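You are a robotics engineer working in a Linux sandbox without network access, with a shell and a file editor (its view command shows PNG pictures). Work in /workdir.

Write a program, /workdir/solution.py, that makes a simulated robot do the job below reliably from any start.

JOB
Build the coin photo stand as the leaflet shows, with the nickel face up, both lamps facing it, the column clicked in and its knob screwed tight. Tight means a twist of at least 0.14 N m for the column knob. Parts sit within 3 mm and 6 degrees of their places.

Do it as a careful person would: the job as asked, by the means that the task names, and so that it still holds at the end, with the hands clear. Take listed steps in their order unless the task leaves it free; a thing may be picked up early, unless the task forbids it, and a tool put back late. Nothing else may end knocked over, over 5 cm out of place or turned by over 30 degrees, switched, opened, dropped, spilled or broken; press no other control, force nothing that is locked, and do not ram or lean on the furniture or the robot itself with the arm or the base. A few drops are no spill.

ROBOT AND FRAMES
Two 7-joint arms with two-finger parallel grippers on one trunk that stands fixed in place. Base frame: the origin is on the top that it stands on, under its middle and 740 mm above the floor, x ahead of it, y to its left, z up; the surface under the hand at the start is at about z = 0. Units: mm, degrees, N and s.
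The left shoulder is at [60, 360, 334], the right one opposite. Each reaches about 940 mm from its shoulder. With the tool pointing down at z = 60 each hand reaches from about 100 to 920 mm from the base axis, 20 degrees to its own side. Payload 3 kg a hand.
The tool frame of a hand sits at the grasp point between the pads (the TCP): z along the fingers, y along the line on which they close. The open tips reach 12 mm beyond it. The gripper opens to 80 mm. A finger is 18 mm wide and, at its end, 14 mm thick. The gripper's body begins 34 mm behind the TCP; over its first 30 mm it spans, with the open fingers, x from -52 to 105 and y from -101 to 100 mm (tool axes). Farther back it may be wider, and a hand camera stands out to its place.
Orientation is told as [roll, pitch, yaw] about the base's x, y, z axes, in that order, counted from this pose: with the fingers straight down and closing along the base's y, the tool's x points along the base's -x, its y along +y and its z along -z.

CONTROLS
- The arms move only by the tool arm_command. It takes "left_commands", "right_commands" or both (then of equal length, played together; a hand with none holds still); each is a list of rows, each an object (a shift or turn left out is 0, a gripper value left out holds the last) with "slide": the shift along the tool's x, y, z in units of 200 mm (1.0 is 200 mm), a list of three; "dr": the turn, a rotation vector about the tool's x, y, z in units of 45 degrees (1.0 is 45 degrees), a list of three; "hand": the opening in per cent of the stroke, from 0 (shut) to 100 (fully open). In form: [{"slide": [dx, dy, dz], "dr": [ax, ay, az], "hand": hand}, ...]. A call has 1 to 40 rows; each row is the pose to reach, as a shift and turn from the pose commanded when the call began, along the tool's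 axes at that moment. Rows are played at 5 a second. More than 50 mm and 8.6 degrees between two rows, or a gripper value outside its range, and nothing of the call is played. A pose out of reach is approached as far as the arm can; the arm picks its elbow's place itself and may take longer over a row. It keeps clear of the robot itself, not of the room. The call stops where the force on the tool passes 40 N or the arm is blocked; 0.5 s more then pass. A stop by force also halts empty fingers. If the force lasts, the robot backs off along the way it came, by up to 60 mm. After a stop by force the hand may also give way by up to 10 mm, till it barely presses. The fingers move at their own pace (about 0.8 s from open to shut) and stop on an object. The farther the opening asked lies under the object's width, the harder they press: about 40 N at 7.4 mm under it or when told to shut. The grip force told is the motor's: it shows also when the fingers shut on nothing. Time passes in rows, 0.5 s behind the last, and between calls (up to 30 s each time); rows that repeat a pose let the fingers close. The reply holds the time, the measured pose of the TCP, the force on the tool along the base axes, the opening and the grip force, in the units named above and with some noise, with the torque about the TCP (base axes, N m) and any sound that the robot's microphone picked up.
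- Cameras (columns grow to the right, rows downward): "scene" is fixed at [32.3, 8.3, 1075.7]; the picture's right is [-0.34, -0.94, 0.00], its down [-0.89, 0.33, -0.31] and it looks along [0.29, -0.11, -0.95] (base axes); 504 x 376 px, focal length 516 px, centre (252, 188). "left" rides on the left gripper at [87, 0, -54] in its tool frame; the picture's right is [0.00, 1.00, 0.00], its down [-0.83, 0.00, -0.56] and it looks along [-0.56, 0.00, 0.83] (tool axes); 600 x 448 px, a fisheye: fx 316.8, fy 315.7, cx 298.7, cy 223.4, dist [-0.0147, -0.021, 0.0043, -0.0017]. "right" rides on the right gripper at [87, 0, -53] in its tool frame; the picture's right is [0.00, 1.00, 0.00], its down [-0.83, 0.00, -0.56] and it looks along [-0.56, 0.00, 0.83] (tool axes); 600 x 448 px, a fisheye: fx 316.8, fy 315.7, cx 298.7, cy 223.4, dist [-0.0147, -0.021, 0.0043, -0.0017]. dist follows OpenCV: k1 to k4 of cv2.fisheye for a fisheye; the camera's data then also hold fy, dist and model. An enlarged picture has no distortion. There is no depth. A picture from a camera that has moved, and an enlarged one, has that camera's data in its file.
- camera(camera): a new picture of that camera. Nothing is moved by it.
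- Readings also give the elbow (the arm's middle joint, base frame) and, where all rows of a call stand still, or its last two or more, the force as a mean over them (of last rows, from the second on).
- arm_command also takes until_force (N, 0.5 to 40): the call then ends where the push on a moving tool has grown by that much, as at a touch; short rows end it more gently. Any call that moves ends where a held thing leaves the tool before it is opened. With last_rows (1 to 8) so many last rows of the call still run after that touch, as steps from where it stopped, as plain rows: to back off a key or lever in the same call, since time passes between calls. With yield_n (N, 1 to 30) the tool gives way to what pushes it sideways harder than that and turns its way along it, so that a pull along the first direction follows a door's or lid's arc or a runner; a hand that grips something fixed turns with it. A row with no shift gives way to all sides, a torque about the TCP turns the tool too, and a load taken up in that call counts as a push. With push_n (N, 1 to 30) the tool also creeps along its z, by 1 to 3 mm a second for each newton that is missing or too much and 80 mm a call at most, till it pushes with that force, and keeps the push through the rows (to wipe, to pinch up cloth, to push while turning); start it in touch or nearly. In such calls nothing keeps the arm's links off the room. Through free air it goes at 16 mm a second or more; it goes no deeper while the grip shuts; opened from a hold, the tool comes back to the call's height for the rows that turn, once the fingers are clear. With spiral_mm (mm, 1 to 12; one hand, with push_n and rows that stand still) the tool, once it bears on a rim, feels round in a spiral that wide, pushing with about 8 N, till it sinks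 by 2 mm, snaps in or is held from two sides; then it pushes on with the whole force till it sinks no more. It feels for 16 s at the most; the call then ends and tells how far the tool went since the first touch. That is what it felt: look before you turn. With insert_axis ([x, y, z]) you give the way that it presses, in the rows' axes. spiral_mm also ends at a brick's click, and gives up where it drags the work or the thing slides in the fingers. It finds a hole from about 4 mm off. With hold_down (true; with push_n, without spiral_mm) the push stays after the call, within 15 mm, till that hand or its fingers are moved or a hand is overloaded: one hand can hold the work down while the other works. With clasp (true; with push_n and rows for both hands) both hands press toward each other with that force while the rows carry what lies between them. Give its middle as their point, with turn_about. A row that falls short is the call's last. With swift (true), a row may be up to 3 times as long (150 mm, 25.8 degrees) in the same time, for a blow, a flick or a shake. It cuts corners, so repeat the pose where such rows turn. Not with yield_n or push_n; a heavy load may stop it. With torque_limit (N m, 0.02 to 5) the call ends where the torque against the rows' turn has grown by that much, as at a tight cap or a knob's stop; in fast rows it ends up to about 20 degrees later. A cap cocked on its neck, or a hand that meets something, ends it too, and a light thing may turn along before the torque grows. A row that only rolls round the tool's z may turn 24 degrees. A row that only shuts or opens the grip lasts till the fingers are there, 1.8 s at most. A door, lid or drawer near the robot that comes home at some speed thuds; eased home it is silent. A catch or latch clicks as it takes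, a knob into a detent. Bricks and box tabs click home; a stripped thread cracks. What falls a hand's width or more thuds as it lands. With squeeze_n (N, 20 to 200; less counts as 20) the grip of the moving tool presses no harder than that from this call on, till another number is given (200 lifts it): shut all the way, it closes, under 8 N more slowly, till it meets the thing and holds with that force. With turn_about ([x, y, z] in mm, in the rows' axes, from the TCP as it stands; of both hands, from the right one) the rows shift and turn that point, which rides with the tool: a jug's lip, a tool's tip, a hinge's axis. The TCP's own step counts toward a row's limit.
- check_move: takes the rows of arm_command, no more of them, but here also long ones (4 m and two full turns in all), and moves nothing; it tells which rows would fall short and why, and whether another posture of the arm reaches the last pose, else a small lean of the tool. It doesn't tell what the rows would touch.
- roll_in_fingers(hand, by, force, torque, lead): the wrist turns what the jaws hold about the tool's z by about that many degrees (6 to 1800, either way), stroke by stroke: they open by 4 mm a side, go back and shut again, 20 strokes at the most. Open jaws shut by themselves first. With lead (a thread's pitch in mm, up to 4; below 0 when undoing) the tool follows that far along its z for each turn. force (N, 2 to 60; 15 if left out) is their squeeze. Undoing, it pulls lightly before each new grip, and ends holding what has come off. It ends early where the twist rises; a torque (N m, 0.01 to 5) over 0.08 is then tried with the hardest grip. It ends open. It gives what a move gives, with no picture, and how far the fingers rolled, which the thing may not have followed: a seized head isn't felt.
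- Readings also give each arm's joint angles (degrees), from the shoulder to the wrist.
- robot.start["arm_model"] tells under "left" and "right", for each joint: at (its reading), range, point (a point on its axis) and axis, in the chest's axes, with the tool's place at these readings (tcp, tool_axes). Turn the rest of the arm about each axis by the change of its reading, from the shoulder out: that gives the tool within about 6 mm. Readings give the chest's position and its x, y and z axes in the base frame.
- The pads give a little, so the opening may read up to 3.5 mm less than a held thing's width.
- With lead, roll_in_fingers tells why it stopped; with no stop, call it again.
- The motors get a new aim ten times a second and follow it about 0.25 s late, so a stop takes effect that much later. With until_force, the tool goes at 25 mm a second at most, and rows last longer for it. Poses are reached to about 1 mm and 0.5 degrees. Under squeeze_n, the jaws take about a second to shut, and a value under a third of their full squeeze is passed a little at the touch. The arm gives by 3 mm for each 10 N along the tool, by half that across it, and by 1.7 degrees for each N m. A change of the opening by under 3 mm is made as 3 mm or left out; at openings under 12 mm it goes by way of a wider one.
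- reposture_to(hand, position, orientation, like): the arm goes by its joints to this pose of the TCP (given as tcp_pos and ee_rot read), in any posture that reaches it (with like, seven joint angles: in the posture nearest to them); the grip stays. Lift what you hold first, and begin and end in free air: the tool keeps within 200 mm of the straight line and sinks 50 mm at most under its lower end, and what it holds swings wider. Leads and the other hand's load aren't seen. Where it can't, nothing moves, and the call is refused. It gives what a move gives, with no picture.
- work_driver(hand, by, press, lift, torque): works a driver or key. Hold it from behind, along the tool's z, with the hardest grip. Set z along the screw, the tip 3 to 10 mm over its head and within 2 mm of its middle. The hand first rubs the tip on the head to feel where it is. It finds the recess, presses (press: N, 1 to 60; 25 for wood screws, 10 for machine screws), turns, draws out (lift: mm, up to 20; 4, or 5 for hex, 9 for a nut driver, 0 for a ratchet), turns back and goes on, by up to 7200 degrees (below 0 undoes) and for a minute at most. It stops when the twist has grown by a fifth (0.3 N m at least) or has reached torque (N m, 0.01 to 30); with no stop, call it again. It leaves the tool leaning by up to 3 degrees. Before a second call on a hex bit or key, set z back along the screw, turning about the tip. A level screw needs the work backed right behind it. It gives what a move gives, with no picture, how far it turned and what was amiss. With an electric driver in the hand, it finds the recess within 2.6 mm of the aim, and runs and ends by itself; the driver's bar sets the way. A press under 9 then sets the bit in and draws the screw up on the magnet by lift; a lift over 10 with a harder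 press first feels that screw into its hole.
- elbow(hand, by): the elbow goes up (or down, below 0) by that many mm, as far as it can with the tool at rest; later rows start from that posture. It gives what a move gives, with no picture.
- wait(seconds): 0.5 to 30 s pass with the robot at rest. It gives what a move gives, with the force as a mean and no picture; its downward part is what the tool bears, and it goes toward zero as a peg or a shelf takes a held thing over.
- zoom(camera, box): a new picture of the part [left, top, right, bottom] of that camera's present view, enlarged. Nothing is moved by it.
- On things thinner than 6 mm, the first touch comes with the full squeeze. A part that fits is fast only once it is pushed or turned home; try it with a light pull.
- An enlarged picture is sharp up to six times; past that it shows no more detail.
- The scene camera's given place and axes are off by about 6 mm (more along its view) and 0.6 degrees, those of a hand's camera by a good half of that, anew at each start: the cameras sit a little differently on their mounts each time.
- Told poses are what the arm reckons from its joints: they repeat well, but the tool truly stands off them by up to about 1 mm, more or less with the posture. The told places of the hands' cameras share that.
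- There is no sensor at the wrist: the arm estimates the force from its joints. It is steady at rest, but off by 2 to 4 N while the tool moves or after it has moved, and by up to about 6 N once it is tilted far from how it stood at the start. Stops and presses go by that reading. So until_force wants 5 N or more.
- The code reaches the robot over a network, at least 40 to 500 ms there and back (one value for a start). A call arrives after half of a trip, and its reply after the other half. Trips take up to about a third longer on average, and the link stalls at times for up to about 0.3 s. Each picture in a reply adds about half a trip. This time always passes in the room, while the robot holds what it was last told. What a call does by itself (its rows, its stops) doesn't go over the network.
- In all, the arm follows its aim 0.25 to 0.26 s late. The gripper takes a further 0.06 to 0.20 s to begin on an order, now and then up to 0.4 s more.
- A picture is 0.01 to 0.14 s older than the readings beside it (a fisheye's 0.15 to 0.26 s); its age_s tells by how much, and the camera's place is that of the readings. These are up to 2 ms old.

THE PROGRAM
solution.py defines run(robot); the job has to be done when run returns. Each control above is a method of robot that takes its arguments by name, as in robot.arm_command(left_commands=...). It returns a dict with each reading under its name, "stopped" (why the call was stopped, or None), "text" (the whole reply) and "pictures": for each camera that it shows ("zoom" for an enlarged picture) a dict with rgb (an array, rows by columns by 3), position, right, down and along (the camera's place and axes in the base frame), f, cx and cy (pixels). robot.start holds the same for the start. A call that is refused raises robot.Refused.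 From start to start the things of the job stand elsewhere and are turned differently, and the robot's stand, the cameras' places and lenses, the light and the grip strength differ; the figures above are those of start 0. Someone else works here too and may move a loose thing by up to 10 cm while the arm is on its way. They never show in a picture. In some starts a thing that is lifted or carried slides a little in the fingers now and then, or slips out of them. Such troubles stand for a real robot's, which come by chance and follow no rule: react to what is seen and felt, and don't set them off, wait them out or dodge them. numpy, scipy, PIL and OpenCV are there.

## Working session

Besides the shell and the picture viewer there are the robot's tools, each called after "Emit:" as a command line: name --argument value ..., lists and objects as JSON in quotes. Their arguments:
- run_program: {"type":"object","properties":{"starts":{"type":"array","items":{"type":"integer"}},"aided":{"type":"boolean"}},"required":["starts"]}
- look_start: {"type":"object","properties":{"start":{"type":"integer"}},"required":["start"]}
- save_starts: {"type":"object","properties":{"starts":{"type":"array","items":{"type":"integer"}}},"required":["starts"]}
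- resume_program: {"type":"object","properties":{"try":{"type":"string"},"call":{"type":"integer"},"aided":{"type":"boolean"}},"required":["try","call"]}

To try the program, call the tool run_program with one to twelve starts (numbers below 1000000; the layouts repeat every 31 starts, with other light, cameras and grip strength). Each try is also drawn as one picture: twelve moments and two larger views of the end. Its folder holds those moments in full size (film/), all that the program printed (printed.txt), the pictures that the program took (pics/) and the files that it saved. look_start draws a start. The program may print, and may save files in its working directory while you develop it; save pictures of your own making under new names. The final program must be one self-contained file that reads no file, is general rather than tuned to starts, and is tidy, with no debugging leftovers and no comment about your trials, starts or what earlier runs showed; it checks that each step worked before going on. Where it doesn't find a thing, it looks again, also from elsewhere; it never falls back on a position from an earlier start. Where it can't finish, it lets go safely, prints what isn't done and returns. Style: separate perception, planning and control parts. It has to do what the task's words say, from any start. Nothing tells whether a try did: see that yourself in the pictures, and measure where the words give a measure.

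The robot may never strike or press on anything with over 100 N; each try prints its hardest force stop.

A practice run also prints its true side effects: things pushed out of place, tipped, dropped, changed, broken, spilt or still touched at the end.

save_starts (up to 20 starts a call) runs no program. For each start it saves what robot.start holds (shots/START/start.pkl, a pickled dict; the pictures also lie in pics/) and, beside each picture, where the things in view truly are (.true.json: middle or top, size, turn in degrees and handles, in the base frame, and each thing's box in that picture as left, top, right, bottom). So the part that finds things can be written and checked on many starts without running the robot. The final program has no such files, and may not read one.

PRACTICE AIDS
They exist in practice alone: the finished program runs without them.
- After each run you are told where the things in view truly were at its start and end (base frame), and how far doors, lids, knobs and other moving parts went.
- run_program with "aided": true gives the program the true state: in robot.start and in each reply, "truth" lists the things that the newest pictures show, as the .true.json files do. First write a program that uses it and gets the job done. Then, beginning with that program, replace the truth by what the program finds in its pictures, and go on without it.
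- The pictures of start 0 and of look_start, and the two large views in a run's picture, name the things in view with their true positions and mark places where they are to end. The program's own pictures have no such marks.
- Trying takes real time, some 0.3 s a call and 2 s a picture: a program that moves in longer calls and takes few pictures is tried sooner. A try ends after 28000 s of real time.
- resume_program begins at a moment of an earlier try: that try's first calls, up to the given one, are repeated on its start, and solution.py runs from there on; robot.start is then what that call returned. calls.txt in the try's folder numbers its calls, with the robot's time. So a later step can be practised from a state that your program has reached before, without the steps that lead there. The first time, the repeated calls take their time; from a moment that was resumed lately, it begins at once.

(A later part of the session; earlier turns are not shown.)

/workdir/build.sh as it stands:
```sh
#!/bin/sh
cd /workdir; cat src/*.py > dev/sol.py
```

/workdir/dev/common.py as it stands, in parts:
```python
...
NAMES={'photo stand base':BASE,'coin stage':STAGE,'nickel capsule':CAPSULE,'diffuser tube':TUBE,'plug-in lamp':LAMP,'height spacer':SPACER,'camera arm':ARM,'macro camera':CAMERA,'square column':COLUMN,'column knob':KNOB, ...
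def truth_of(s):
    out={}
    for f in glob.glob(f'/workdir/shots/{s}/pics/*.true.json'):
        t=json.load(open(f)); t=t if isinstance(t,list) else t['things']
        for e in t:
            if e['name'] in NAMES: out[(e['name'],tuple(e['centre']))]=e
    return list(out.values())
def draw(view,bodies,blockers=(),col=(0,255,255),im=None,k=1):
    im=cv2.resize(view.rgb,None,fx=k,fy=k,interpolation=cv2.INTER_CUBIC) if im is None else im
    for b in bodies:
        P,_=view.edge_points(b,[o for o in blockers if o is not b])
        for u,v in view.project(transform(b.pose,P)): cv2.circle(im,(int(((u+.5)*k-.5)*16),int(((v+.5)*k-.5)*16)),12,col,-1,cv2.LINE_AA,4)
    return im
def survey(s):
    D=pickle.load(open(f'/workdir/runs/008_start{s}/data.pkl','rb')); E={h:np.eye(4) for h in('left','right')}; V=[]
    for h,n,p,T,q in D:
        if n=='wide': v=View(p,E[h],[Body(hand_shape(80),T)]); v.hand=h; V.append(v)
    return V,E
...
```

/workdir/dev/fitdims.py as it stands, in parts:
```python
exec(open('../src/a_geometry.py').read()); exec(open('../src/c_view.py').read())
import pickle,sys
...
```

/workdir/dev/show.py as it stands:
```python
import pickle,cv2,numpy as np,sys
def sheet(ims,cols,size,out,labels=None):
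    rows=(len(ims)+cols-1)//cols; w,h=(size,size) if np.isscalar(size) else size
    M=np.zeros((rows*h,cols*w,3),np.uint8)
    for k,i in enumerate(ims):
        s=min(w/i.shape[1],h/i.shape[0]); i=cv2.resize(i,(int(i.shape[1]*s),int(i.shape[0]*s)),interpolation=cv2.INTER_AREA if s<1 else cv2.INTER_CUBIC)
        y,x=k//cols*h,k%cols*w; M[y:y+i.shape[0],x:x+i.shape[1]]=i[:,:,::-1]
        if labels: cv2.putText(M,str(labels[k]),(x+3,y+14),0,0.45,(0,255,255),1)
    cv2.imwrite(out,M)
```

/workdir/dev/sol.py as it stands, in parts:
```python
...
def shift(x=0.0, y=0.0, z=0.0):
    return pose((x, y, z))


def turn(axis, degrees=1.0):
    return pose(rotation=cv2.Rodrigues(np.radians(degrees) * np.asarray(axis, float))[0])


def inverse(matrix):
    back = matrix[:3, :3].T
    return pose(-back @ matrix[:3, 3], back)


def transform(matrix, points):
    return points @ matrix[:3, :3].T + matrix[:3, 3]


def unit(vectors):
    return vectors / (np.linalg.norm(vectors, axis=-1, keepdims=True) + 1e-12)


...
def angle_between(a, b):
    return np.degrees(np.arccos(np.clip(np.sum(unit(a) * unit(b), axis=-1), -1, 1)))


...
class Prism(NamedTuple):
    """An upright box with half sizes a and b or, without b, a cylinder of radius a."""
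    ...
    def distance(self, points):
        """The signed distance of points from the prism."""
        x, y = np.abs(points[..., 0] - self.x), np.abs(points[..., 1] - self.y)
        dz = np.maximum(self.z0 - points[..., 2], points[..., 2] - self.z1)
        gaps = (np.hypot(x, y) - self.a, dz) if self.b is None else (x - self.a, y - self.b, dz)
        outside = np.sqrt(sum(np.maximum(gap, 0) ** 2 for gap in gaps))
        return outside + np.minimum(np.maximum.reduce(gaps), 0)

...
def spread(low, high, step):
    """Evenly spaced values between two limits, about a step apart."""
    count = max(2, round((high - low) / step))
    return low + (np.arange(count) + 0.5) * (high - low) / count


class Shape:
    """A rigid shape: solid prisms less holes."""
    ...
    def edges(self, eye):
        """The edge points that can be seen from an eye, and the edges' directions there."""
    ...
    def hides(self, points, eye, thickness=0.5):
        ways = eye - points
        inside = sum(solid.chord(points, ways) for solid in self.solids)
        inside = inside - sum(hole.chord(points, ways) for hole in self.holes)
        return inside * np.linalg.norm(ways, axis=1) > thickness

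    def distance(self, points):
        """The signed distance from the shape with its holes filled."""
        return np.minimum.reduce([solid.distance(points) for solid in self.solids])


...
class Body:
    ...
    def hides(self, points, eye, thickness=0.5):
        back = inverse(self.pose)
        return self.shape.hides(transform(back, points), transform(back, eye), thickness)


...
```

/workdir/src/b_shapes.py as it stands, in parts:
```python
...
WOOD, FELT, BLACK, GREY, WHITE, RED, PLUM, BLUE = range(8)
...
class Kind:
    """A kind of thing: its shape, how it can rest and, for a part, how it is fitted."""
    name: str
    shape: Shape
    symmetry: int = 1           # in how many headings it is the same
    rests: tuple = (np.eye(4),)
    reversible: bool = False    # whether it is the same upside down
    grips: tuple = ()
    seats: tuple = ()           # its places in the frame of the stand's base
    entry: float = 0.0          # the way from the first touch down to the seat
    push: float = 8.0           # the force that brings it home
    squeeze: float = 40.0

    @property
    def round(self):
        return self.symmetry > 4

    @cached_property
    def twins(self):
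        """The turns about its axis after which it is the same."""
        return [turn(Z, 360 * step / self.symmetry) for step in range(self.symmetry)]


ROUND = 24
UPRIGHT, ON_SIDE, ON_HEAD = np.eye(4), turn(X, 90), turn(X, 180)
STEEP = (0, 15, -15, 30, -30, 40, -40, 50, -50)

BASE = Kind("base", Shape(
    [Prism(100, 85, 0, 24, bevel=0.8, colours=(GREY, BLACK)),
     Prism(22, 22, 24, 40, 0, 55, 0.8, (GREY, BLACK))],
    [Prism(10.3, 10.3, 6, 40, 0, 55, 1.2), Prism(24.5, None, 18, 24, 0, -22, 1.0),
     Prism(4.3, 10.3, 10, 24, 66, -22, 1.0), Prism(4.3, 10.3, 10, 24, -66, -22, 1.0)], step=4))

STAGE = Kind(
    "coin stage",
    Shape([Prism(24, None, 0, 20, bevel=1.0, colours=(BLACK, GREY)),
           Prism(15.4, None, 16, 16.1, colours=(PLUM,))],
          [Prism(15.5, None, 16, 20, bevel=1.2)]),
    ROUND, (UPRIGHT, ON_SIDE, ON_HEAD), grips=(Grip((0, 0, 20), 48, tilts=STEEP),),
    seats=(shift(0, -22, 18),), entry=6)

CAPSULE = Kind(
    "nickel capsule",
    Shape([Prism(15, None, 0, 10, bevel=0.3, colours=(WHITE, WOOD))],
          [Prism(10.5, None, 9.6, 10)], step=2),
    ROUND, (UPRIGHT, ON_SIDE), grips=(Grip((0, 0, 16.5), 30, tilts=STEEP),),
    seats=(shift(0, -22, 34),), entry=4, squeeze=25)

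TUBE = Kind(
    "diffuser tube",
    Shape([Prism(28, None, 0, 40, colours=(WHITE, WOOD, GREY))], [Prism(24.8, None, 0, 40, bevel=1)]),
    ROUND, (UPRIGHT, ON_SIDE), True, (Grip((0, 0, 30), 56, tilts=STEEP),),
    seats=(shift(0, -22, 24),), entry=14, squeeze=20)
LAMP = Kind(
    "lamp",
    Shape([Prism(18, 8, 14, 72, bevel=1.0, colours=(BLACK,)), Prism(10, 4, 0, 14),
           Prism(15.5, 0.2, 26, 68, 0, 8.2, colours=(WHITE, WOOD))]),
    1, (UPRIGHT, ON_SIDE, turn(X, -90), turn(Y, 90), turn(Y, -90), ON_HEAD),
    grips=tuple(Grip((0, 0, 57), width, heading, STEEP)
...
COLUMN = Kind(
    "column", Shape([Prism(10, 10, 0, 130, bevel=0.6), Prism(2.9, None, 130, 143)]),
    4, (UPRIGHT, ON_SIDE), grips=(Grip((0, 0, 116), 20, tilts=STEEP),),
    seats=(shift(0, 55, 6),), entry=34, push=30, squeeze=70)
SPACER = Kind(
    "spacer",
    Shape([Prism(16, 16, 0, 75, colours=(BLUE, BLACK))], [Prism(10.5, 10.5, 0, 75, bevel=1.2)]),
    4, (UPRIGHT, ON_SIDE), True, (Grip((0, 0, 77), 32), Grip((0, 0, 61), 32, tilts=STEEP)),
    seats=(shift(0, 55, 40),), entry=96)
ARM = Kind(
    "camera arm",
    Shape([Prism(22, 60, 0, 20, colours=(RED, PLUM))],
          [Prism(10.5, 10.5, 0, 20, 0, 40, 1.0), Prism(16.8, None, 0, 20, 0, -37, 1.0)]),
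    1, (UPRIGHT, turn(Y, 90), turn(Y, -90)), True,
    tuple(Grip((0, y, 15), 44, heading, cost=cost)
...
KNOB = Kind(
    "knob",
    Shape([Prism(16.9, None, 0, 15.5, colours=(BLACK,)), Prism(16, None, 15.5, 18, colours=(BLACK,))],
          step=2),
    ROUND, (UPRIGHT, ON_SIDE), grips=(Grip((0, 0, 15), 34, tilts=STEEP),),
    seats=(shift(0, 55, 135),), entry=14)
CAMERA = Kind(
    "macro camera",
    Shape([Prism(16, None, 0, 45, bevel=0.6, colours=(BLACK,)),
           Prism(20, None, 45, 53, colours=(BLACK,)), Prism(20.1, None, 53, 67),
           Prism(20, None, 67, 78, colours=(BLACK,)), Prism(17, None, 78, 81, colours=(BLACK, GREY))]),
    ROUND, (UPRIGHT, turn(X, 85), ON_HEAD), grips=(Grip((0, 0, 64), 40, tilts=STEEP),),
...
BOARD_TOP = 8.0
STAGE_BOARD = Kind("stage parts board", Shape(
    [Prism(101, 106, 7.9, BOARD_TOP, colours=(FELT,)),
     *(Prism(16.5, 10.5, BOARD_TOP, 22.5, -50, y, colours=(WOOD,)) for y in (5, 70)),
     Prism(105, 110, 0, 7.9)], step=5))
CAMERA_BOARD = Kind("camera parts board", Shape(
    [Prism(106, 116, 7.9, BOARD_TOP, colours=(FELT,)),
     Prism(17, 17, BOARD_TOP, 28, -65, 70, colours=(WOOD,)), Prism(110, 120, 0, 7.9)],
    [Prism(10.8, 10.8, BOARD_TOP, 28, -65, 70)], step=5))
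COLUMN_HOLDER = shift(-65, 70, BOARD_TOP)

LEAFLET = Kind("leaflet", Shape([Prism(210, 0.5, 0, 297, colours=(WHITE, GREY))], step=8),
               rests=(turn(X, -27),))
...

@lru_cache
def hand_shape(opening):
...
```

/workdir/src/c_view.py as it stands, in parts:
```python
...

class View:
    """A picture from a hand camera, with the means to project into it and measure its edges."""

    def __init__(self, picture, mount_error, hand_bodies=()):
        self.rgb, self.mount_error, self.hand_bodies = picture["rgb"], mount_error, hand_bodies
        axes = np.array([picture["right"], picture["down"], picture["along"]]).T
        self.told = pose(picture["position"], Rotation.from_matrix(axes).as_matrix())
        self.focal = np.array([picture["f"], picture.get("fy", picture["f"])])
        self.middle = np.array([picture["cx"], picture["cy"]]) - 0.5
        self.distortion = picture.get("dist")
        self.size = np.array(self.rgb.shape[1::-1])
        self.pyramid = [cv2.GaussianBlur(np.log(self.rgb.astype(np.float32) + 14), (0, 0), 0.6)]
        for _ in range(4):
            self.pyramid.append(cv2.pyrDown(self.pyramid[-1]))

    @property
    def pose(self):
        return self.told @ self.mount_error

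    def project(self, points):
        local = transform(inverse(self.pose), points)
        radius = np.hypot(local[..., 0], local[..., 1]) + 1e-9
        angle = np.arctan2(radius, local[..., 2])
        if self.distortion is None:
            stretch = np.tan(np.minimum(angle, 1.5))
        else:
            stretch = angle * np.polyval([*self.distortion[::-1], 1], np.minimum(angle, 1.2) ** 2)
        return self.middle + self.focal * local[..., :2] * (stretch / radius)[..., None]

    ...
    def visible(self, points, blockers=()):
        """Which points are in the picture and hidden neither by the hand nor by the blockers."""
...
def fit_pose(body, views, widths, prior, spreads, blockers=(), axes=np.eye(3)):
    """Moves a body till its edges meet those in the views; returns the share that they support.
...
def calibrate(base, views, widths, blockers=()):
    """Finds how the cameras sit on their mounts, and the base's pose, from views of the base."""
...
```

```bash
cd /workdir; python - <<'E'
s=open('src/b_shapes.py').read()
a=s.index('@lru_cache')
s=s[:a]+'''PALM = Shape([Prism(20, 101, -60, -34), Prism(30, 101, -100, -60)])
WRIST = Shape([Prism(18, 18, -84, -43, 94), Prism(30, 18, -100, -64, 56),
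               Prism(46, None, -160, -100), Prism(30, 92, -145, -100)])


def fingers(opening):
    return Shape([prism for side in (1, -1) for prism in (
        Prism(9, 7, -8, 12, 0, side * (opening / 2 + 7)),
        Prism(11, 13, -34, -8, 0, side * (opening / 2 + 13)))])
'''
open('src/b_shapes.py','w').write(s)
E
sed -i 's/\[Body(hand_shape(80),T)\]/[Body(fingers(80),T),Body(PALM,T)]/' dev/common.py; ./build.sh; cd dev; python cs.py
```

```text
0 14 [1.03 0.28] {'l': array([-0.14,  0.61,  5.71, -0.08, -0.39,  0.06]), 'r': array([ 0.11,  1.11,  3.4 , -0.03,  0.02, -0.12])} [5.23 4.96 4.57]
1 14 [ 1.64 -0.89] {'l': array([-0.07,  0.17, -6.44,  0.12, -0.  ,  0.06]), 'r': array([ 0.25,  0.73, -2.03,  0.17, -0.12,  0.22])} [5.14 4.86 4.45]
2 14 [-0.75  1.61] {'l': array([ 0.06,  1.34,  2.14, -0.17, -0.09, -0.03]), 'r': array([0.13, 0.08, 2.84, 0.29, 0.25, 0.13])} [5.14 4.86 4.4 ]
3 14 [-0.05 -0.35] {'l': array([ 0.4 ,  2.29,  4.43, -0.07,  0.18, -0.4 ]), 'r': array([-0.3 ,  0.64, -2.32,  0.16,  0.17,  0.1 ])} [5.14 4.9  4.51]
4 14 [-0.58 -2.33] {'l': array([ 1.88,  2.07,  3.09, -0.06, -0.02,  0.07]), 'r': array([-1.82,  0.68,  6.62, -0.22, -0.4 ,  0.47])} [5.07 4.86 4.46]
5 14 [-0.38 -0.78] {'l': array([ 2.53,  0.97, -3.64, -0.12, -0.15,  0.09]), 'r': array([-2.36, -0.77,  1.79, -0.01,  0.02, -0.35])} [5.15 4.9  4.51]
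6 14 [-0.73 -1.93] {'l': array([ 1.09, -1.21,  0.4 ,  0.11, -0.08,  0.4 ]), 'r': array([ -1.03,  -2.23, -12.31,  -0.38,  -0.41,   0.01])} [5.15 4.87 4.44]
8 14 [ 0.62 -0.45] {'l': array([ 0.65,  0.61, -6.09, -0.1 , -0.71, -0.39]), 'r': array([ -0.82,  -0.73, -10.17,  -0.23,  -0.14,  -0.16])} [5.1  4.84 4.43]
9 14 [ 0.5  -0.88] {'l': array([ 1.86, -0.02,  4.28,  0.05, -0.17,  0.2 ]), 'r': array([-1.74,  1.61, -1.1 , -0.2 , -0.16, -0.26])} [5.18 4.9  4.49]
10 14 [0.38 1.38] {'l': array([-0.48, -2.  , 12.11, -0.17,  0.14, -0.14]), 'r': array([ 0.13,  0.45,  4.2 , -0.45, -0.2 ,  0.06])} [5.23 4.96 4.53]
12 14 [-0.52 -1.97] {'l': array([-2.4 , -2.55,  4.82,  0.2 , -0.14, -0.02]), 'r': array([ 2.34,  0.07,  0.47, -0.18, -0.21,  0.32])} [5.1  4.83 4.39]
13 14 [0.42 0.09] {'l': array([ 0.36,  0.13, -1.32, -0.06, -0.38, -0.03]), 'r': array([-0.53, -0.34, -3.3 , -0.23, -0.17,  0.05])} [5.2  4.92 4.49]
('base', 0, 0)                   7081 [-0.16 -0.11 -0.08 -0.04 -0.01] [0.05 0.12 0.18 0.23 0.3 ] [-1.01 -0.83 -0.65 -0.39 -0.09]
('base', 0, 1)                   39885 [-0.24 -0.22 -0.2  -0.19 -0.16] [0.3  0.34 0.36 0.39 0.42] [-0.3  -0.17 -0.    0.18  0.28]
('base', 1, 0)                   1784 [-0.24 -0.21 -0.19 -0.17 -0.14] [0.28 0.32 0.34 0.37 0.41] [-1.18 -0.9  -0.7  -0.42 -0.1 ]
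('base', 1, 1)                   2794 [-0.24 -0.22 -0.21 -0.19 -0.17] [0.31 0.34 0.36 0.39 0.42] [-0.57 -0.26 -0.13  0.1   0.26]
('coin stage', 0, 0)             4572 [-0.4  -0.33 -0.25 -0.15 -0.01] [0.04 0.13 0.19 0.24 0.3 ] [-1.85 -1.47 -1.19 -0.93 -0.38]
('coin stage', 0, 1)             3767 [-0.27 -0.19 -0.14 -0.09 -0.03] [0.17 0.27 0.32 0.34 0.38] [-0.91 -0.7  -0.52 -0.38 -0.21]
('coin stage', 1, 0)             3692 [0.02 0.11 0.2  0.29 0.38] [0.28 0.33 0.36 0.39 0.43] [-1.09 -0.93 -0.78 -0.59 -0.21]
('coin stage', 1, 1)             2192 [0.03 0.14 0.25 0.33 0.4 ] [0.29 0.34 0.37 0.39 0.43] [-1.01 -0.84 -0.73 -0.52 -0.17]
('diffuser tube', 0, 0)          10002 [-0.25 -0.2  -0.16 -0.12 -0.07] [0.09 0.16 0.21 0.25 0.31] [-0.68 -0.45 -0.22 -0.02  0.23]
('diffuser tube', 0, 1)          2163 [-0.27 -0.23 -0.21 -0.19 -0.16] [0.25 0.29 0.31 0.34 0.37] [0.08 0.27 0.35 0.44 0.59]
('lamp', 0, 0)                   7416 [-0.24 -0.12 -0.06 -0.02  0.04] [-0.07  0.01  0.07  0.14  0.22] [-1.52 -1.14 -0.64 -0.14  0.15]
('lamp', 0, 1)                   1770 [-0.22 -0.17 -0.14 -0.08 -0.02] [0.06 0.2  0.28 0.31 0.34] [-0.84 -0.66 -0.55 -0.43 -0.17]
('lamp', 1, 0)                   438 [-0.36 -0.28 -0.05  0.01  0.05] [-0.07  0.01  0.07  0.17  0.25] [-1.38 -1.08 -0.82 -0.54 -0.25]
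('lamp', 2, 0)                   3323 [-0.19 -0.09 -0.03 -0.    0.04] [-0.09  0.02  0.06  0.11  0.19] [-1.57 -1.38 -1.21 -0.92 -0.19]
('lamp', 2, 1)                   564 [-0.16 -0.1  -0.06 -0.03  0.01] [0.01 0.09 0.13 0.18 0.25] [-1.46 -1.27 -1.09 -0.92 -0.28]
('spacer', 0, 0)                 7158 [-0.69 -0.53 -0.39 -0.2  -0.08] [0.22 0.39 0.51 0.64 0.75] [-1.32 -1.01 -0.78 -0.57 -0.23]
('spacer', 0, 1)                 772 [-0.6  -0.56 -0.48 -0.4  -0.25] [0.55 0.67 0.71 0.74 0.77] [-0.58 -0.41 -0.22  0.03  0.21]
('camera arm', 0, 0)             8540 [0.09 0.26 0.4  0.6  0.82] [-0.06  0.04  0.12  0.19  0.29] [-1.45 -1.12 -0.88 -0.55 -0.17]
('camera arm', 0, 1)             11413 [0.25 0.39 0.55 0.7  0.8 ] [0.07 0.12 0.19 0.31 0.34] [-0.64 -0.5  -0.32  0.01  0.22]
('macro camera', 0, 0)           3395 [-0.36 -0.26 -0.19 -0.12  0.02] [-0.02  0.11  0.2   0.25  0.3 ] [-1.77 -1.55 -1.34 -1.09 -0.77]
('macro camera', 1, 0)           1203 [-0.31 -0.22 -0.11 -0.02  0.04] [-0.06  0.04  0.15  0.22  0.28] [-1.52 -1.2  -0.93 -0.66 -0.38]
('macro camera', 2, 0)           1830 [-0.29 -0.21 -0.11 -0.03  0.04] [0.   0.08 0.17 0.22 0.27] [-0.88 -0.76 -0.66 -0.53 -0.32]
('macro camera', 3, 0)           1220 [-0.25 -0.15 -0.09 -0.01  0.04] [-0.05  0.04  0.18  0.25  0.31] [-1.42 -1.21 -1.05 -0.87 -0.47]
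('macro camera', 3, 1)           798 [-0.26 -0.16 -0.12 -0.03  0.03] [-0.02  0.1   0.24  0.29  0.35] [-1.34 -1.11 -0.94 -0.69 -0.35]
('macro camera', 4, 0)           1028 [-0.2  -0.17 -0.14 -0.11 -0.03] [0.13 0.25 0.3  0.33 0.37] [-1.23 -1.07 -0.94 -0.8  -0.53]
('macro camera', 4, 1)           1907 [-0.22 -0.2  -0.16 -0.11 -0.01] [0.06 0.25 0.31 0.38 0.41] [-1.13 -1.   -0.86 -0.47 -0.19]
('knob', 0, 0)                   3212 [-0.38 -0.29 -0.19 -0.06  0.04] [-0.03  0.12  0.2   0.26  0.33] [-1.86 -1.56 -1.32 -1.01 -0.63]
('knob', 0, 1)                   264 [-0.26 -0.2  -0.16 -0.11 -0.  ] [0.06 0.23 0.28 0.33 0.37] [-1.5  -1.22 -1.01 -0.81 -0.51]
('knob', 1, 0)                   1526 [-0.25 -0.2  -0.17 -0.12 -0.03] [0.09 0.24 0.29 0.34 0.38] [-1.39 -1.17 -0.98 -0.78 -0.49]
('knob', 1, 1)                   3214 [-0.23 -0.2  -0.17 -0.12 -0.  ] [0.04 0.24 0.31 0.36 0.4 ] [-1.16 -0.97 -0.78 -0.52 -0.26]
('leaflet', 0, 0)                27269 [-0.2  -0.17 -0.14 -0.11 -0.04] [0.14 0.22 0.27 0.31 0.35] [-0.68 -0.05  0.21  0.38  0.62]
('camera parts board', 0, 0)     41239 [-0.5  -0.46 -0.36 -0.12 -0.02] [0.03 0.13 0.2  0.24 0.28] [-0.9  -0.66 -0.53 -0.38  0.02]
('camera parts board', 0, 1)     29393 [-0.5  -0.47 -0.43 -0.35 -0.11] [0.13 0.19 0.22 0.25 0.29] [-0.96 -0.7  -0.59 -0.5  -0.37]
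('camera parts board', 1, 0)     884 [-0.25 -0.1  -0.02  0.04  0.1 ] [-0.23 -0.09  0.    0.07  0.18] [-1.27 -0.91 -0.72 -0.55 -0.23]
('camera parts board', 1, 1)     636 [-0.19 -0.05 -0.01  0.02  0.07] [-0.12 -0.02  0.04  0.1   0.2 ] [-0.97 -0.64 -0.44 -0.26  0.07]
('camera parts board', 2, 0)     3259 [-0.05 -0.    0.04  0.07  0.11] [-0.16 -0.09 -0.03  0.04  0.18] [-0.74 -0.53 -0.37 -0.21  0.04]
('camera parts board', 2, 1)     32412 [-0.5  -0.47 -0.4  -0.27 -0.05] [0.05 0.17 0.21 0.24 0.29] [-0.91 -0.68 -0.56 -0.45 -0.18]
('stage parts board', 0, 0)      37719 [-0.47 -0.43 -0.38 -0.13 -0.03] [0.03 0.11 0.17 0.21 0.28] [-0.83 -0.62 -0.43 -0.14  0.1 ]
('stage parts board', 0, 1)      26115 [-0.48 -0.44 -0.41 -0.37 -0.26] [0.12 0.16 0.19 0.23 0.29] [-0.9  -0.66 -0.56 -0.34 -0.03]
('stage parts board', 1, 0)      626 [-0.24 -0.13 -0.04 -0.    0.07] [-0.21 -0.06  0.    0.06  0.16] [-1.3  -0.92 -0.64 -0.34 -0.08]
('stage parts board', 1, 1)      430 [-0.04 -0.    0.02  0.04  0.07] [-0.1  -0.04 -0.01  0.02  0.07] [-0.59 -0.32 -0.16 -0.03  0.14]
('stage parts board', 2, 0)      579 [-0.23 -0.15 -0.05  0.    0.07] [-0.21 -0.07  0.01  0.06  0.17] [-1.13 -0.85 -0.65 -0.39 -0.03]
('stage parts board', 2, 1)      432 [-0.05 -0.01  0.01  0.03  0.06] [-0.11 -0.05 -0.01  0.03  0.08] [-0.65 -0.29 -0.07  0.07  0.25]
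('stage parts board', 3, 0)      3245 [-0.04 -0.01  0.02  0.06  0.11] [-0.2  -0.07 -0.01  0.04  0.11] [-0.71 -0.44 -0.27 -0.11  0.1 ]
('stage parts board', 3, 1)      29138 [-0.47 -0.44 -0.4  -0.33 -0.09] [0.06 0.14 0.18 0.22 0.29] [-0.88 -0.64 -0.52 -0.25  0.03]
('table', 0, 1)                  66853 [-0.08 -0.04 -0.01  0.02  0.06] [-0.08 -0.02  0.03  0.08  0.15] [-0.33 -0.11  0.03  0.18  0.37]
('nickel capsule', 0, 0)         1005 [-0.24 -0.18 -0.12 -0.05  0.02] [0.01 0.1  0.16 0.21 0.27] [-0.78 -0.41 -0.16  0.03  0.24]
('nickel capsule', 0, 1)         889 [-0.24 -0.19 -0.17 -0.14 -0.1 ] [0.18 0.23 0.26 0.29 0.33] [0.16 0.32 0.4  0.47 0.56]
```

```bash
cd /workdir; python - <<'E'
s=open('src/b_shapes.py').read()
s=s.replace('''ROUND = 24
''','''class Thing(Body):
    """A thing of the job at its place."""

    def __init__(self, kind, place):
        super().__init__(kind.shape, place)
        self.kind, self.seat = kind, None

    def at(self, place):
        return Thing(self.kind, place)


ROUND = 24
''')
open('src/b_shapes.py','w').write(s)
s=open('src/c_view.py').read()
s=s.replace('''class View:
''','''# For each colour, against the table's wood: mean and spread of log(R/G), log(B/G), log brightness.
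PALETTE = np.array([
    [(0.00, 0.01, -0.10), (0.06, 0.09, 0.40)], [(-0.42, 0.20, -0.70), (0.06, 0.06, 0.35)],
    [(-0.14, 0.20, -1.10), (0.09, 0.13, 0.38)], [(-0.20, 0.36, -0.05), (0.04, 0.05, 0.22)],
    [(-0.17, 0.25, 0.35), (0.06, 0.07, 0.25)], [(0.58, 0.18, -0.35), (0.20, 0.12, 0.45)],
    [(0.24, 0.35, -0.80), (0.12, 0.07, 0.30)], [(-0.45, 0.62, -0.50), (0.16, 0.15, 0.45)]], np.float32)
HEADINGS = 8


class View:
''')
s=s.replace('''    def project(self, points):''','''    @cached_property
    def colours(self):
        """For each pixel, how likely each colour is."""
        logs = np.log(cv2.GaussianBlur(self.rgb.astype(np.float32), (0, 0), 0.7) + 8)
        red, green, blue = np.moveaxis(logs, 2, 0)
        features = np.stack([red - green, blue - green, logs.mean(2)], 2)
        wooden = (abs(red - green - 0.3) < 0.19) & (abs(green - blue - 0.55) < 0.25) & (green > 4)
        features -= np.median(features[wooden], 0) if wooden.any() else 0
        misses = (((features[:, :, None] - PALETTE[:, 0]) / PALETTE[:, 1]) ** 2).sum(3)
        odds = (1 + misses / 8) ** -6 / np.sqrt(PALETTE[:, 1].prod(1))
        return odds / odds.sum(2, keepdims=True)

    def edge_map(self, reach):
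        """For each pixel and heading, how well an edge shows within `reach` pixels."""
        if reach not in self.edge_maps:
            image = cv2.GaussianBlur(self.pyramid[0], (0, 0), 0.3 + reach / 5)
            dx, dy = (cv2.Sobel(image, -1, *order, scale=(1 + reach / 4) / 8) for order in ((1, 0), (0, 1)))
            angles = np.arange(HEADINGS, dtype=np.float32) * np.pi / HEADINGS
            slopes = np.stack([((np.cos(a) * dy - np.sin(a) * dx) ** 2).sum(2) for a in angles], 2)
            strongest = slopes.max(2, keepdims=True)
            shown = (slopes / (strongest + 1e-9)) ** 3 * strongest / (strongest + 0.07 ** 2)
            shown = cv2.dilate(shown, cv2.getStructuringElement(cv2.MORPH_ELLIPSE, (reach | 1,) * 2))
            self.edge_maps[reach] = cv2.GaussianBlur(shown, (0, 0), reach / 3)
        return self.edge_maps[reach]

    def sample(self, layers, pixels, layer):
        columns, rows = np.moveaxis(np.clip(np.rint(pixels).astype(int), 0, self.size - 1), -1, 0)
        return layers[rows, columns, layer]

    def project(self, points):''')
s=s.replace('''            self.pyramid.append(cv2.pyrDown(self.pyramid[-1]))
''','''            self.pyramid.append(cv2.pyrDown(self.pyramid[-1]))
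        self.edge_maps = {}
''')
open('src/c_view.py','w').write(s)
E
cat > src/d_detect.py <<'E'


# ======================================================================================
# Perception: finding things
# ======================================================================================

WORK_AREA = (np.arange(100.0, 700.0, 4), np.arange(-680.0, 640.0, 4))


def resting(kind, rotation, place, floor):
    """The pose of a thing that rests on a floor, with its centre over a place."""
    centre = transform(rotation, kind.shape.centre)
    lowest = transform(rotation, kind.shape.vertices)[:, 2].min()
    return shift(place[0] - centre[0], place[1] - centre[1], floor - lowest) @ rotation


def thin_out(count, limit):
    return np.linspace(0, count - 1, min(count, limit)).astype(int)


def colour_seeds(kind, views, known, limit):
    """Places where the views agree on a patch of a thing's colours that no known thing explains."""
    colours = list({solid.colours[0] for solid in kind.shape.solids if solid.colours} - {WOOD})
    ground = np.stack(np.meshgrid(*WORK_AREA, 0.0, indexing="ij"), -1)[:, :, 0]
    blur = np.sort(kind.shape.high - kind.shape.low)[1] / 12
    best = 0
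    for height in spread(6, min(np.max(kind.shape.high), kind.shape.radius * 2, 90) + 8, 18):
        points = (ground + height * Z).reshape(-1, 3)
        total, count = np.zeros(len(points)), np.zeros(len(points))
        for view in views:
            seen = view.visible(points)
            share = sum(view.sample(view.colours, view.project(points[seen]), c) for c in colours)
            total[seen] += np.sqrt(share)
            count[seen] += 1
        free = np.all([thing.distance(points) > 0 for thing in known] or [count >= 0], 0)
        agreed = ((total / (count + 0.2)) ** 3 * free).reshape(ground.shape[:2])
        best = np.maximum(best, ndimage.gaussian_filter(agreed, blur))
    peaks = (best == ndimage.maximum_filter(best, int(3 * blur) + 3)) & (best > 0.25 * best.max())
    return ground[peaks][np.argsort(-best[peaks])[:limit]]


def match(thing, view, offsets, tolerance, blockers, limit):
    """How well a thing, moved by each offset, meets a view's edges and colours; and its share in view."""
    eye, centre = view.pose[:3, 3], thing.centre
    shifts = (view.project(centre + offsets) - view.project(centre))[:, None]
    points, tangents = thing.shape.edges(transform(inverse(thing.pose), eye))
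    some = thin_out(len(points), limit)
    points, tangents = transform(thing.pose, points[some]), tangents[some] @ thing.pose[:3, :3].T
    seen = view.visible(points, blockers)
    if seen.sum() < 8:
        return np.zeros(len(offsets)), 0.0
    points, tangents = points[seen], tangents[seen]
    pixels = view.project(points)
    along = view.project(points + tangents) - pixels
    headings = np.rint(np.arctan2(along[:, 1], along[:, 0]) * HEADINGS / np.pi).astype(int) % HEADINGS
    reach = 2 ** round(np.log2(max(2, tolerance * view.focal[0] / np.linalg.norm(centre - eye))))
    score = view.sample(view.edge_map(reach), pixels + shifts, headings).mean(1)
    if thing.kind.paint is not None:
        skin, paint = thing.kind.paint
        some = thin_out(len(skin), 2 * limit)
        skin, paint = transform(thing.pose, skin[some]), paint[some]
        shown = view.visible(skin, (thing, *blockers))
        inside = view.sample(view.colours, view.project(skin[shown]) + shifts, slice(None))
        inside = (inside * paint[shown]).sum((1, 2)) / (shown.sum() + 1e-6)
        across = 1.6 * tolerance * unit(np.cross(points - eye, tangents))
        halo = np.concatenate([points + across, points - across])
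        halo = halo[~thing.hides(2 * halo - eye, eye, 0)]
        outside = view.sample(view.colours, view.project(halo) + shifts, thing.shape.solids[0].colours[0])
        score = score * (0.15 + inside) * (1 - outside.sum(1) / (len(halo) + 1))
    return score, seen.mean()


def rate(thing, views, blockers, offsets=np.zeros((1, 3)), tolerance=2.5, limit=200):
    scores, shares = zip(*(match(thing, view, offsets, tolerance, blockers, limit) for view in views))
    return np.square(shares) @ np.array(scores) / (np.square(shares).sum() + 0.1)


def best_views(place, views, count):
    """The wide views that see a place from nearest."""
    around = place + 25 * np.array([X, -X, Y, -Y])
    usable = [view for view in views if view.distortion is not None and view.visible(around).sum() > 2]
    return sorted(usable, key=lambda view: np.linalg.norm(view.pose[:3, 3] - place))[:count]


def guesses(kind, seed, views):
    """For each way to rest, the best headings and places near a seed."""
    tolerance = max(3.0, kind.shape.radius / 14)
    offsets = tolerance * np.array([(x, y, 0) for x in range(-7, 8) for y in range(-7, 8)])
    found = []
    for rest in kind.rests:
        upright = abs(rest[2, 2]) > 0.999
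        reach = np.linalg.norm(((kind.shape.vertices - kind.shape.centre) @ rest[:3, :3].T)[:, :2], axis=1)
        span = 360 / kind.symmetry if upright else 180 if kind.reversible and kind.symmetry > 1 else 360
        headings = [0] if upright and kind.round else spread(0, span, 150 * tolerance / reach.max())
        for heading in headings:
            thing = Thing(kind, resting(kind, turn(Z, heading) @ rest, seed, 4))
            scores = rate(thing, views, (), offsets, tolerance, 50)
            found.append((scores.max(), thing.at(pose(offsets[scores.argmax()]) @ thing.pose)))
    return found


def search(kind, views, known, seeds, count=1):
    """The things of a kind that fit the views best, each with its score."""
    found = []
    for seed in seeds:
        near = best_views(seed, views, 3)
        found += guesses(kind, seed, near) if near else []
    tolerance = max(3.0, kind.shape.radius / 14)
    loose = 8 if kind.seats else 0.2
    fitted = []
    for _, thing in sorted(found, key=lambda guess: -guess[0])[:12 * count]:
        near = best_views(thing.centre, views, 5)
        blockers = [other for other in known if other.shape.high[2] > 30]
        fit_pose(thing, near, tolerance * np.array([1, 0.6, 0.35]), thing.pose,
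                 (20, 20, 4, loose, loose, 20), blockers)
        if near and not overlaps(thing, known):
            fitted.append((rate(thing, near, blockers, tolerance=0.8 * tolerance)[0], thing))
    chosen = []
    for score, thing in sorted(fitted, key=lambda guess: -guess[0]):
        if len(chosen) < count and not overlaps(thing, [other for _, other in chosen]):
            chosen.append((score, thing))
    return chosen


def overlaps(thing, others):
    """Whether a good part of a thing lies inside others, or the other way round."""
    def buried(one, other):
        return np.mean(other.distance(transform(one.pose, one.shape.skin[0])) < 0) > 0.25
    return any(buried(thing, other) and other.kind.seats or other.distance(thing.centre) < -1.5
               or other.kind.seats and buried(other, thing) for other in others)
E
python - <<'E'
s=open('/workdir/src/b_shapes.py').read()
s=s.replace('''    @cached_property
    def twins''','''    @cached_property
    def paint(self):
        """Points on the faces that don't mirror, with how well each colour suits them."""
        suits = np.zeros((len(self.shape.solids), BLUE + 1))
        for row, solid in zip(suits, self.shape.solids):
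            row[list(solid.colours)] = 0.6
            row[list(solid.colours[:1])] = 1
        points, owners = self.shape.skin
        painted = suits[owners].any(1)
        for index, solid in enumerate(self.shape.solids):
            painted &= (owners >= index) | (solid.distance(points) > 0.5)
        return (points[painted], suits[owners[painted]]) if painted.any() else None

    @cached_property
    def twins''')
a=s.index('STAGE_BOARD = '); b=s.index('COLUMN_HOLDER')
s=s[:a]+'''STAGE_BOARD = Kind("stage parts board", Shape(
    [Prism(101, 106, 0, BOARD_TOP, colours=(FELT,)),
     *(Prism(16.5, 10.5, BOARD_TOP, 22.5, -50, y, colours=(WOOD,)) for y in (5, 70))], step=5))
CAMERA_BOARD = Kind("camera parts board", Shape(
    [Prism(106, 116, 0, BOARD_TOP, colours=(FELT,)),
     Prism(17, 17, BOARD_TOP, 28, -65, 70, colours=(WOOD,))],
    [Prism(10.8, 10.8, BOARD_TOP, 28, -65, 70)], step=5))
'''+s[b:]
open('/workdir/src/b_shapes.py','w').write(s)
E
./build.sh; cd dev; cat > det.py <<'E'
from common import *
def err(th,tr):
    c=th.centre if th.kind is not LEAFLET else th.pose[:3,3]+96*unit(th.pose[:3,1]*(1,1,0))+(0,0,133)
    t=min([t for t in tr if NAMES[t['name']] is th.kind],key=lambda t:np.linalg.norm(c-t['centre']))
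    yaw=np.degrees(np.arctan2(th.pose[1,0],th.pose[0,0]))+180*(th.kind is LAMP); sp=360/th.kind.symmetry
    return np.linalg.norm(c-t['centre']),angle_between(th.pose[:3,2],Z)-t['tilt']-27*(th.kind is LEAFLET),0 if th.kind.round or t['tilt']>45 else (yaw-t['yaw']+sp/2)%sp-sp/2
if __name__=='__main__':
  ims=[]
  for s in map(int,sys.argv[1:]):
    V,E=survey(s); tr=truth_of(s); known=[]; out=[]; t0=time.time()
    for k in (BASE,LEAFLET,STAGE_BOARD,CAMERA_BOARD,ARM,SPACER,STAGE,TUBE,COLUMN,CAMERA,LAMP,KNOB,CAPSULE):
        t1=time.time(); n=2 if k is LAMP else 1
        if k is COLUMN: seeds=[(known[3].pose@COLUMN_HOLDER)[:3,3]]
        else: seeds=colour_seeds(k,V,known,3+3*n if k.seats else 3)
        r=search(k,V,known,seeds,n+1); known+=[t for _,t in r[:n]]
        if k is BASE: calibrate(r[0][1],V,(8,5,3,2,1.2,.8))
        for i,(sc,th) in enumerate(r[:n]):
            e=err(th,tr); out.append('%s%s %.2f/%.2f %.0f,%.0f,%.0f (%d %.1fs)'%('!!' if e[0]>6 or abs(e[1])>15 or abs(e[2])>8 else '',k.name.split()[-1][:6],sc,r[n][0] if len(r)>n else 0,*e,len(seeds),time.time()-t1))
        if len(r)<n: out.append('!!MISSING '+k.name)
    print(s,'%.0fs'%(time.time()-t0),' | '.join(out),flush=True)
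    ims+=[draw(v,known,known,k=1.5) for v in (V[2],V[6])]
  sheet(ims[:4],2,(900,672),'m.png')
E
python det.py 0 1
```

```text
0 69s base 0.87/0.39 1,0,-0 (1 7.1s) | !!leafle 0.78/0.66 6,0,-1 (1 3.0s) | board 0.89/0.89 3,0,0 (3 5.4s) | board 0.71/0.71 4,0,0 (3 5.4s) | arm 0.91/0.00 2,1,0 (2 5.3s) | spacer 0.73/0.22 1,0,-0 (6 4.5s) | stage 0.77/0.36 2,1,0 (6 4.1s) | !!tube 0.41/0.40 137,79,0 (6 3.3s) | column 0.81/0.59 2,0,-0 (1 2.3s) | camera 0.63/0.24 2,0,0 (6 7.2s) | !!lamp 0.50/0.41 179,-2,0 (9 15.7s) | !!lamp 0.42/0.41 80,10,0 (9 15.7s) | knob 0.62/0.42 3,1,0 (5 3.3s) | !!capsul 0.26/0.20 269,78,0 (6 2.6s)
1 69s base 0.83/0.46 2,0,-0 (1 7.5s) | !!leafle 0.68/0.40 14,0,-1 (1 3.2s) | board 0.81/0.81 3,0,0 (3 6.1s) | board 0.78/0.77 5,0,-0 (3 5.8s) | arm 0.95/0.00 2,1,0 (1 5.0s) | spacer 0.87/0.17 2,-0,0 (4 4.2s) | stage 0.77/0.38 2,1,0 (6 3.9s) | !!tube 0.28/0.23 204,83,0 (6 2.6s) | column 0.84/0.63 2,1,1 (1 2.3s) | camera 0.68/0.30 3,0,0 (6 6.7s) | !!lamp 0.44/0.38 345,2,0 (9 15.8s) | !!lamp 0.40/0.38 408,-2,0 (9 15.8s) | knob 0.56/0.41 5,6,0 (6 3.3s) | !!capsul 0.37/0.33 309,101,0 (6 2.4s)
```

```bash
cd /workdir/dev; cat > m1.py <<'E'
from common import *
ims=[]
PAL=np.array([(200,150,90),(0,120,0),(0,0,0),(130,130,130),(255,255,255),(255,0,0),(150,0,120),(0,0,255)],float)
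for s in (0,1,4):
    V,E=survey(s)
    for v in (V[1],V[2],V[6]): ims.append((v.colours@PAL).astype('u1'))
sheet(ims,3,(600,448),'m2.png')
E
python m1.py; python -m cProfile -s cumtime det.py 0 | head -45 | cut -c1-150
```

```text
0 55s base 0.87/0.39 1,0,-0 (1 5.4s) | !!leafle 0.78/0.66 6,0,-1 (1 2.4s) | board 0.89/0.89 3,0,0 (3 4.3s) | board 0.71/0.71 4,0,0 (3 3.9s) | arm 0.91
         23553003 function calls (23536855 primitive calls) in 55.291 seconds

   Ordered by: cumulative time

   ncalls  tottime  percall  cumtime  percall filename:lineno(function)
    399/1    0.003    0.000   55.292   55.292 {built-in method builtins.exec}
        1    0.002    0.002   55.292   55.292 det.py:1(<module>)
       13    0.008    0.001   43.651    3.358 sol.py:696(search)
     2932    0.032    0.000   25.687    0.009 sol.py:667(rate)
    11711    0.030    0.000   25.643    0.002 sol.py:668(<genexpr>)
     8779    2.890    0.000   25.614    0.003 sol.py:636(match)
    25227    1.617    0.000   22.933    0.001 sol.py:489(visible)
       55    0.035    0.001   21.271    0.387 sol.py:679(guesses)
      324    0.173    0.001   16.590    0.051 sol.py:547(fit_pose)
   172438    0.331    0.000   15.732    0.000 {built-in method builtins.sum}
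    80828    0.603    0.000   15.642    0.000 sol.py:213(hides)
    67416    0.108    0.000   13.728    0.000 sol.py:237(hides)
   234772    5.353    0.000   13.659    0.000 sol.py:129(chord)
   293572    0.159    0.000   12.732    0.000 sol.py:215(<genexpr>)
  1171987   12.601    0.000   12.601    0.000 {method 'reduce' of 'numpy.ufunc' objects}
    12874    0.214    0.000   10.963    0.001 sol.py:535(edge_equations)
       12    0.101    0.008   10.740    0.895 sol.py:615(colour_seeds)
    12451    4.813    0.000    9.950    0.001 sol.py:504(find_edges)
     4633    0.047    0.000    5.296    0.001 sol.py:498(edge_points)
   114740    2.406    0.000    5.148    0.000 sol.py:473(project)
    25918    2.807    0.000    4.763    0.000 sol.py:469(sample)
   118374    1.434    0.000    4.642    0.000 numeric.py:1556(cross)
   252772    0.104    0.000    4.277    0.000 {method 'max' of 'numpy.ndarray' objects}
   252772    0.063    0.000    4.173    0.000 _methods.py:41(_amax)
   332901    1.180    0.000    3.923    0.000 _linalg.py:2623(norm)
   237420    0.093    0.000    3.837    0.000 {method 'min' of 'numpy.ndarray' objects}
    13412    0.441    0.000    3.765    0.000 sol.py:197(edges)
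   237420    0.055    0.000    3.745    0.000 _methods.py:45(_amin)
   381048    0.859    0.000    3.132    0.000 numeric.py:1482(moveaxis)
   762104    1.212    0.000    1.901    0.000 numeric.py:1420(normalize_axis_tuple)
   164907    0.070    0.000    1.807    0.000 {method 'sum' of 'numpy.ndarray' objects}
   164907    0.042    0.000    1.736    0.000 _methods.py:49(_sum)
     8656    0.357    0.000    1.736    0.000 sol.py:456(edge_map)
   422657    1.735    0.000    1.735    0.000 sol.py:42(transform)
   118360    0.460    0.000    1.563    0.000 sol.py:46(unit)
    25944    0.037    0.000    1.525    0.000 fromnumeric.py:2241(clip)
    28729    0.022    0.000    1.492    0.000 fromnumeric.py:51(_wrapfunc)
    62255    1.480    0.000    1.480    0.000 {remap}
      752    0.132    0.000    1.470    0.002 sol.py:626(<genexpr>)
```

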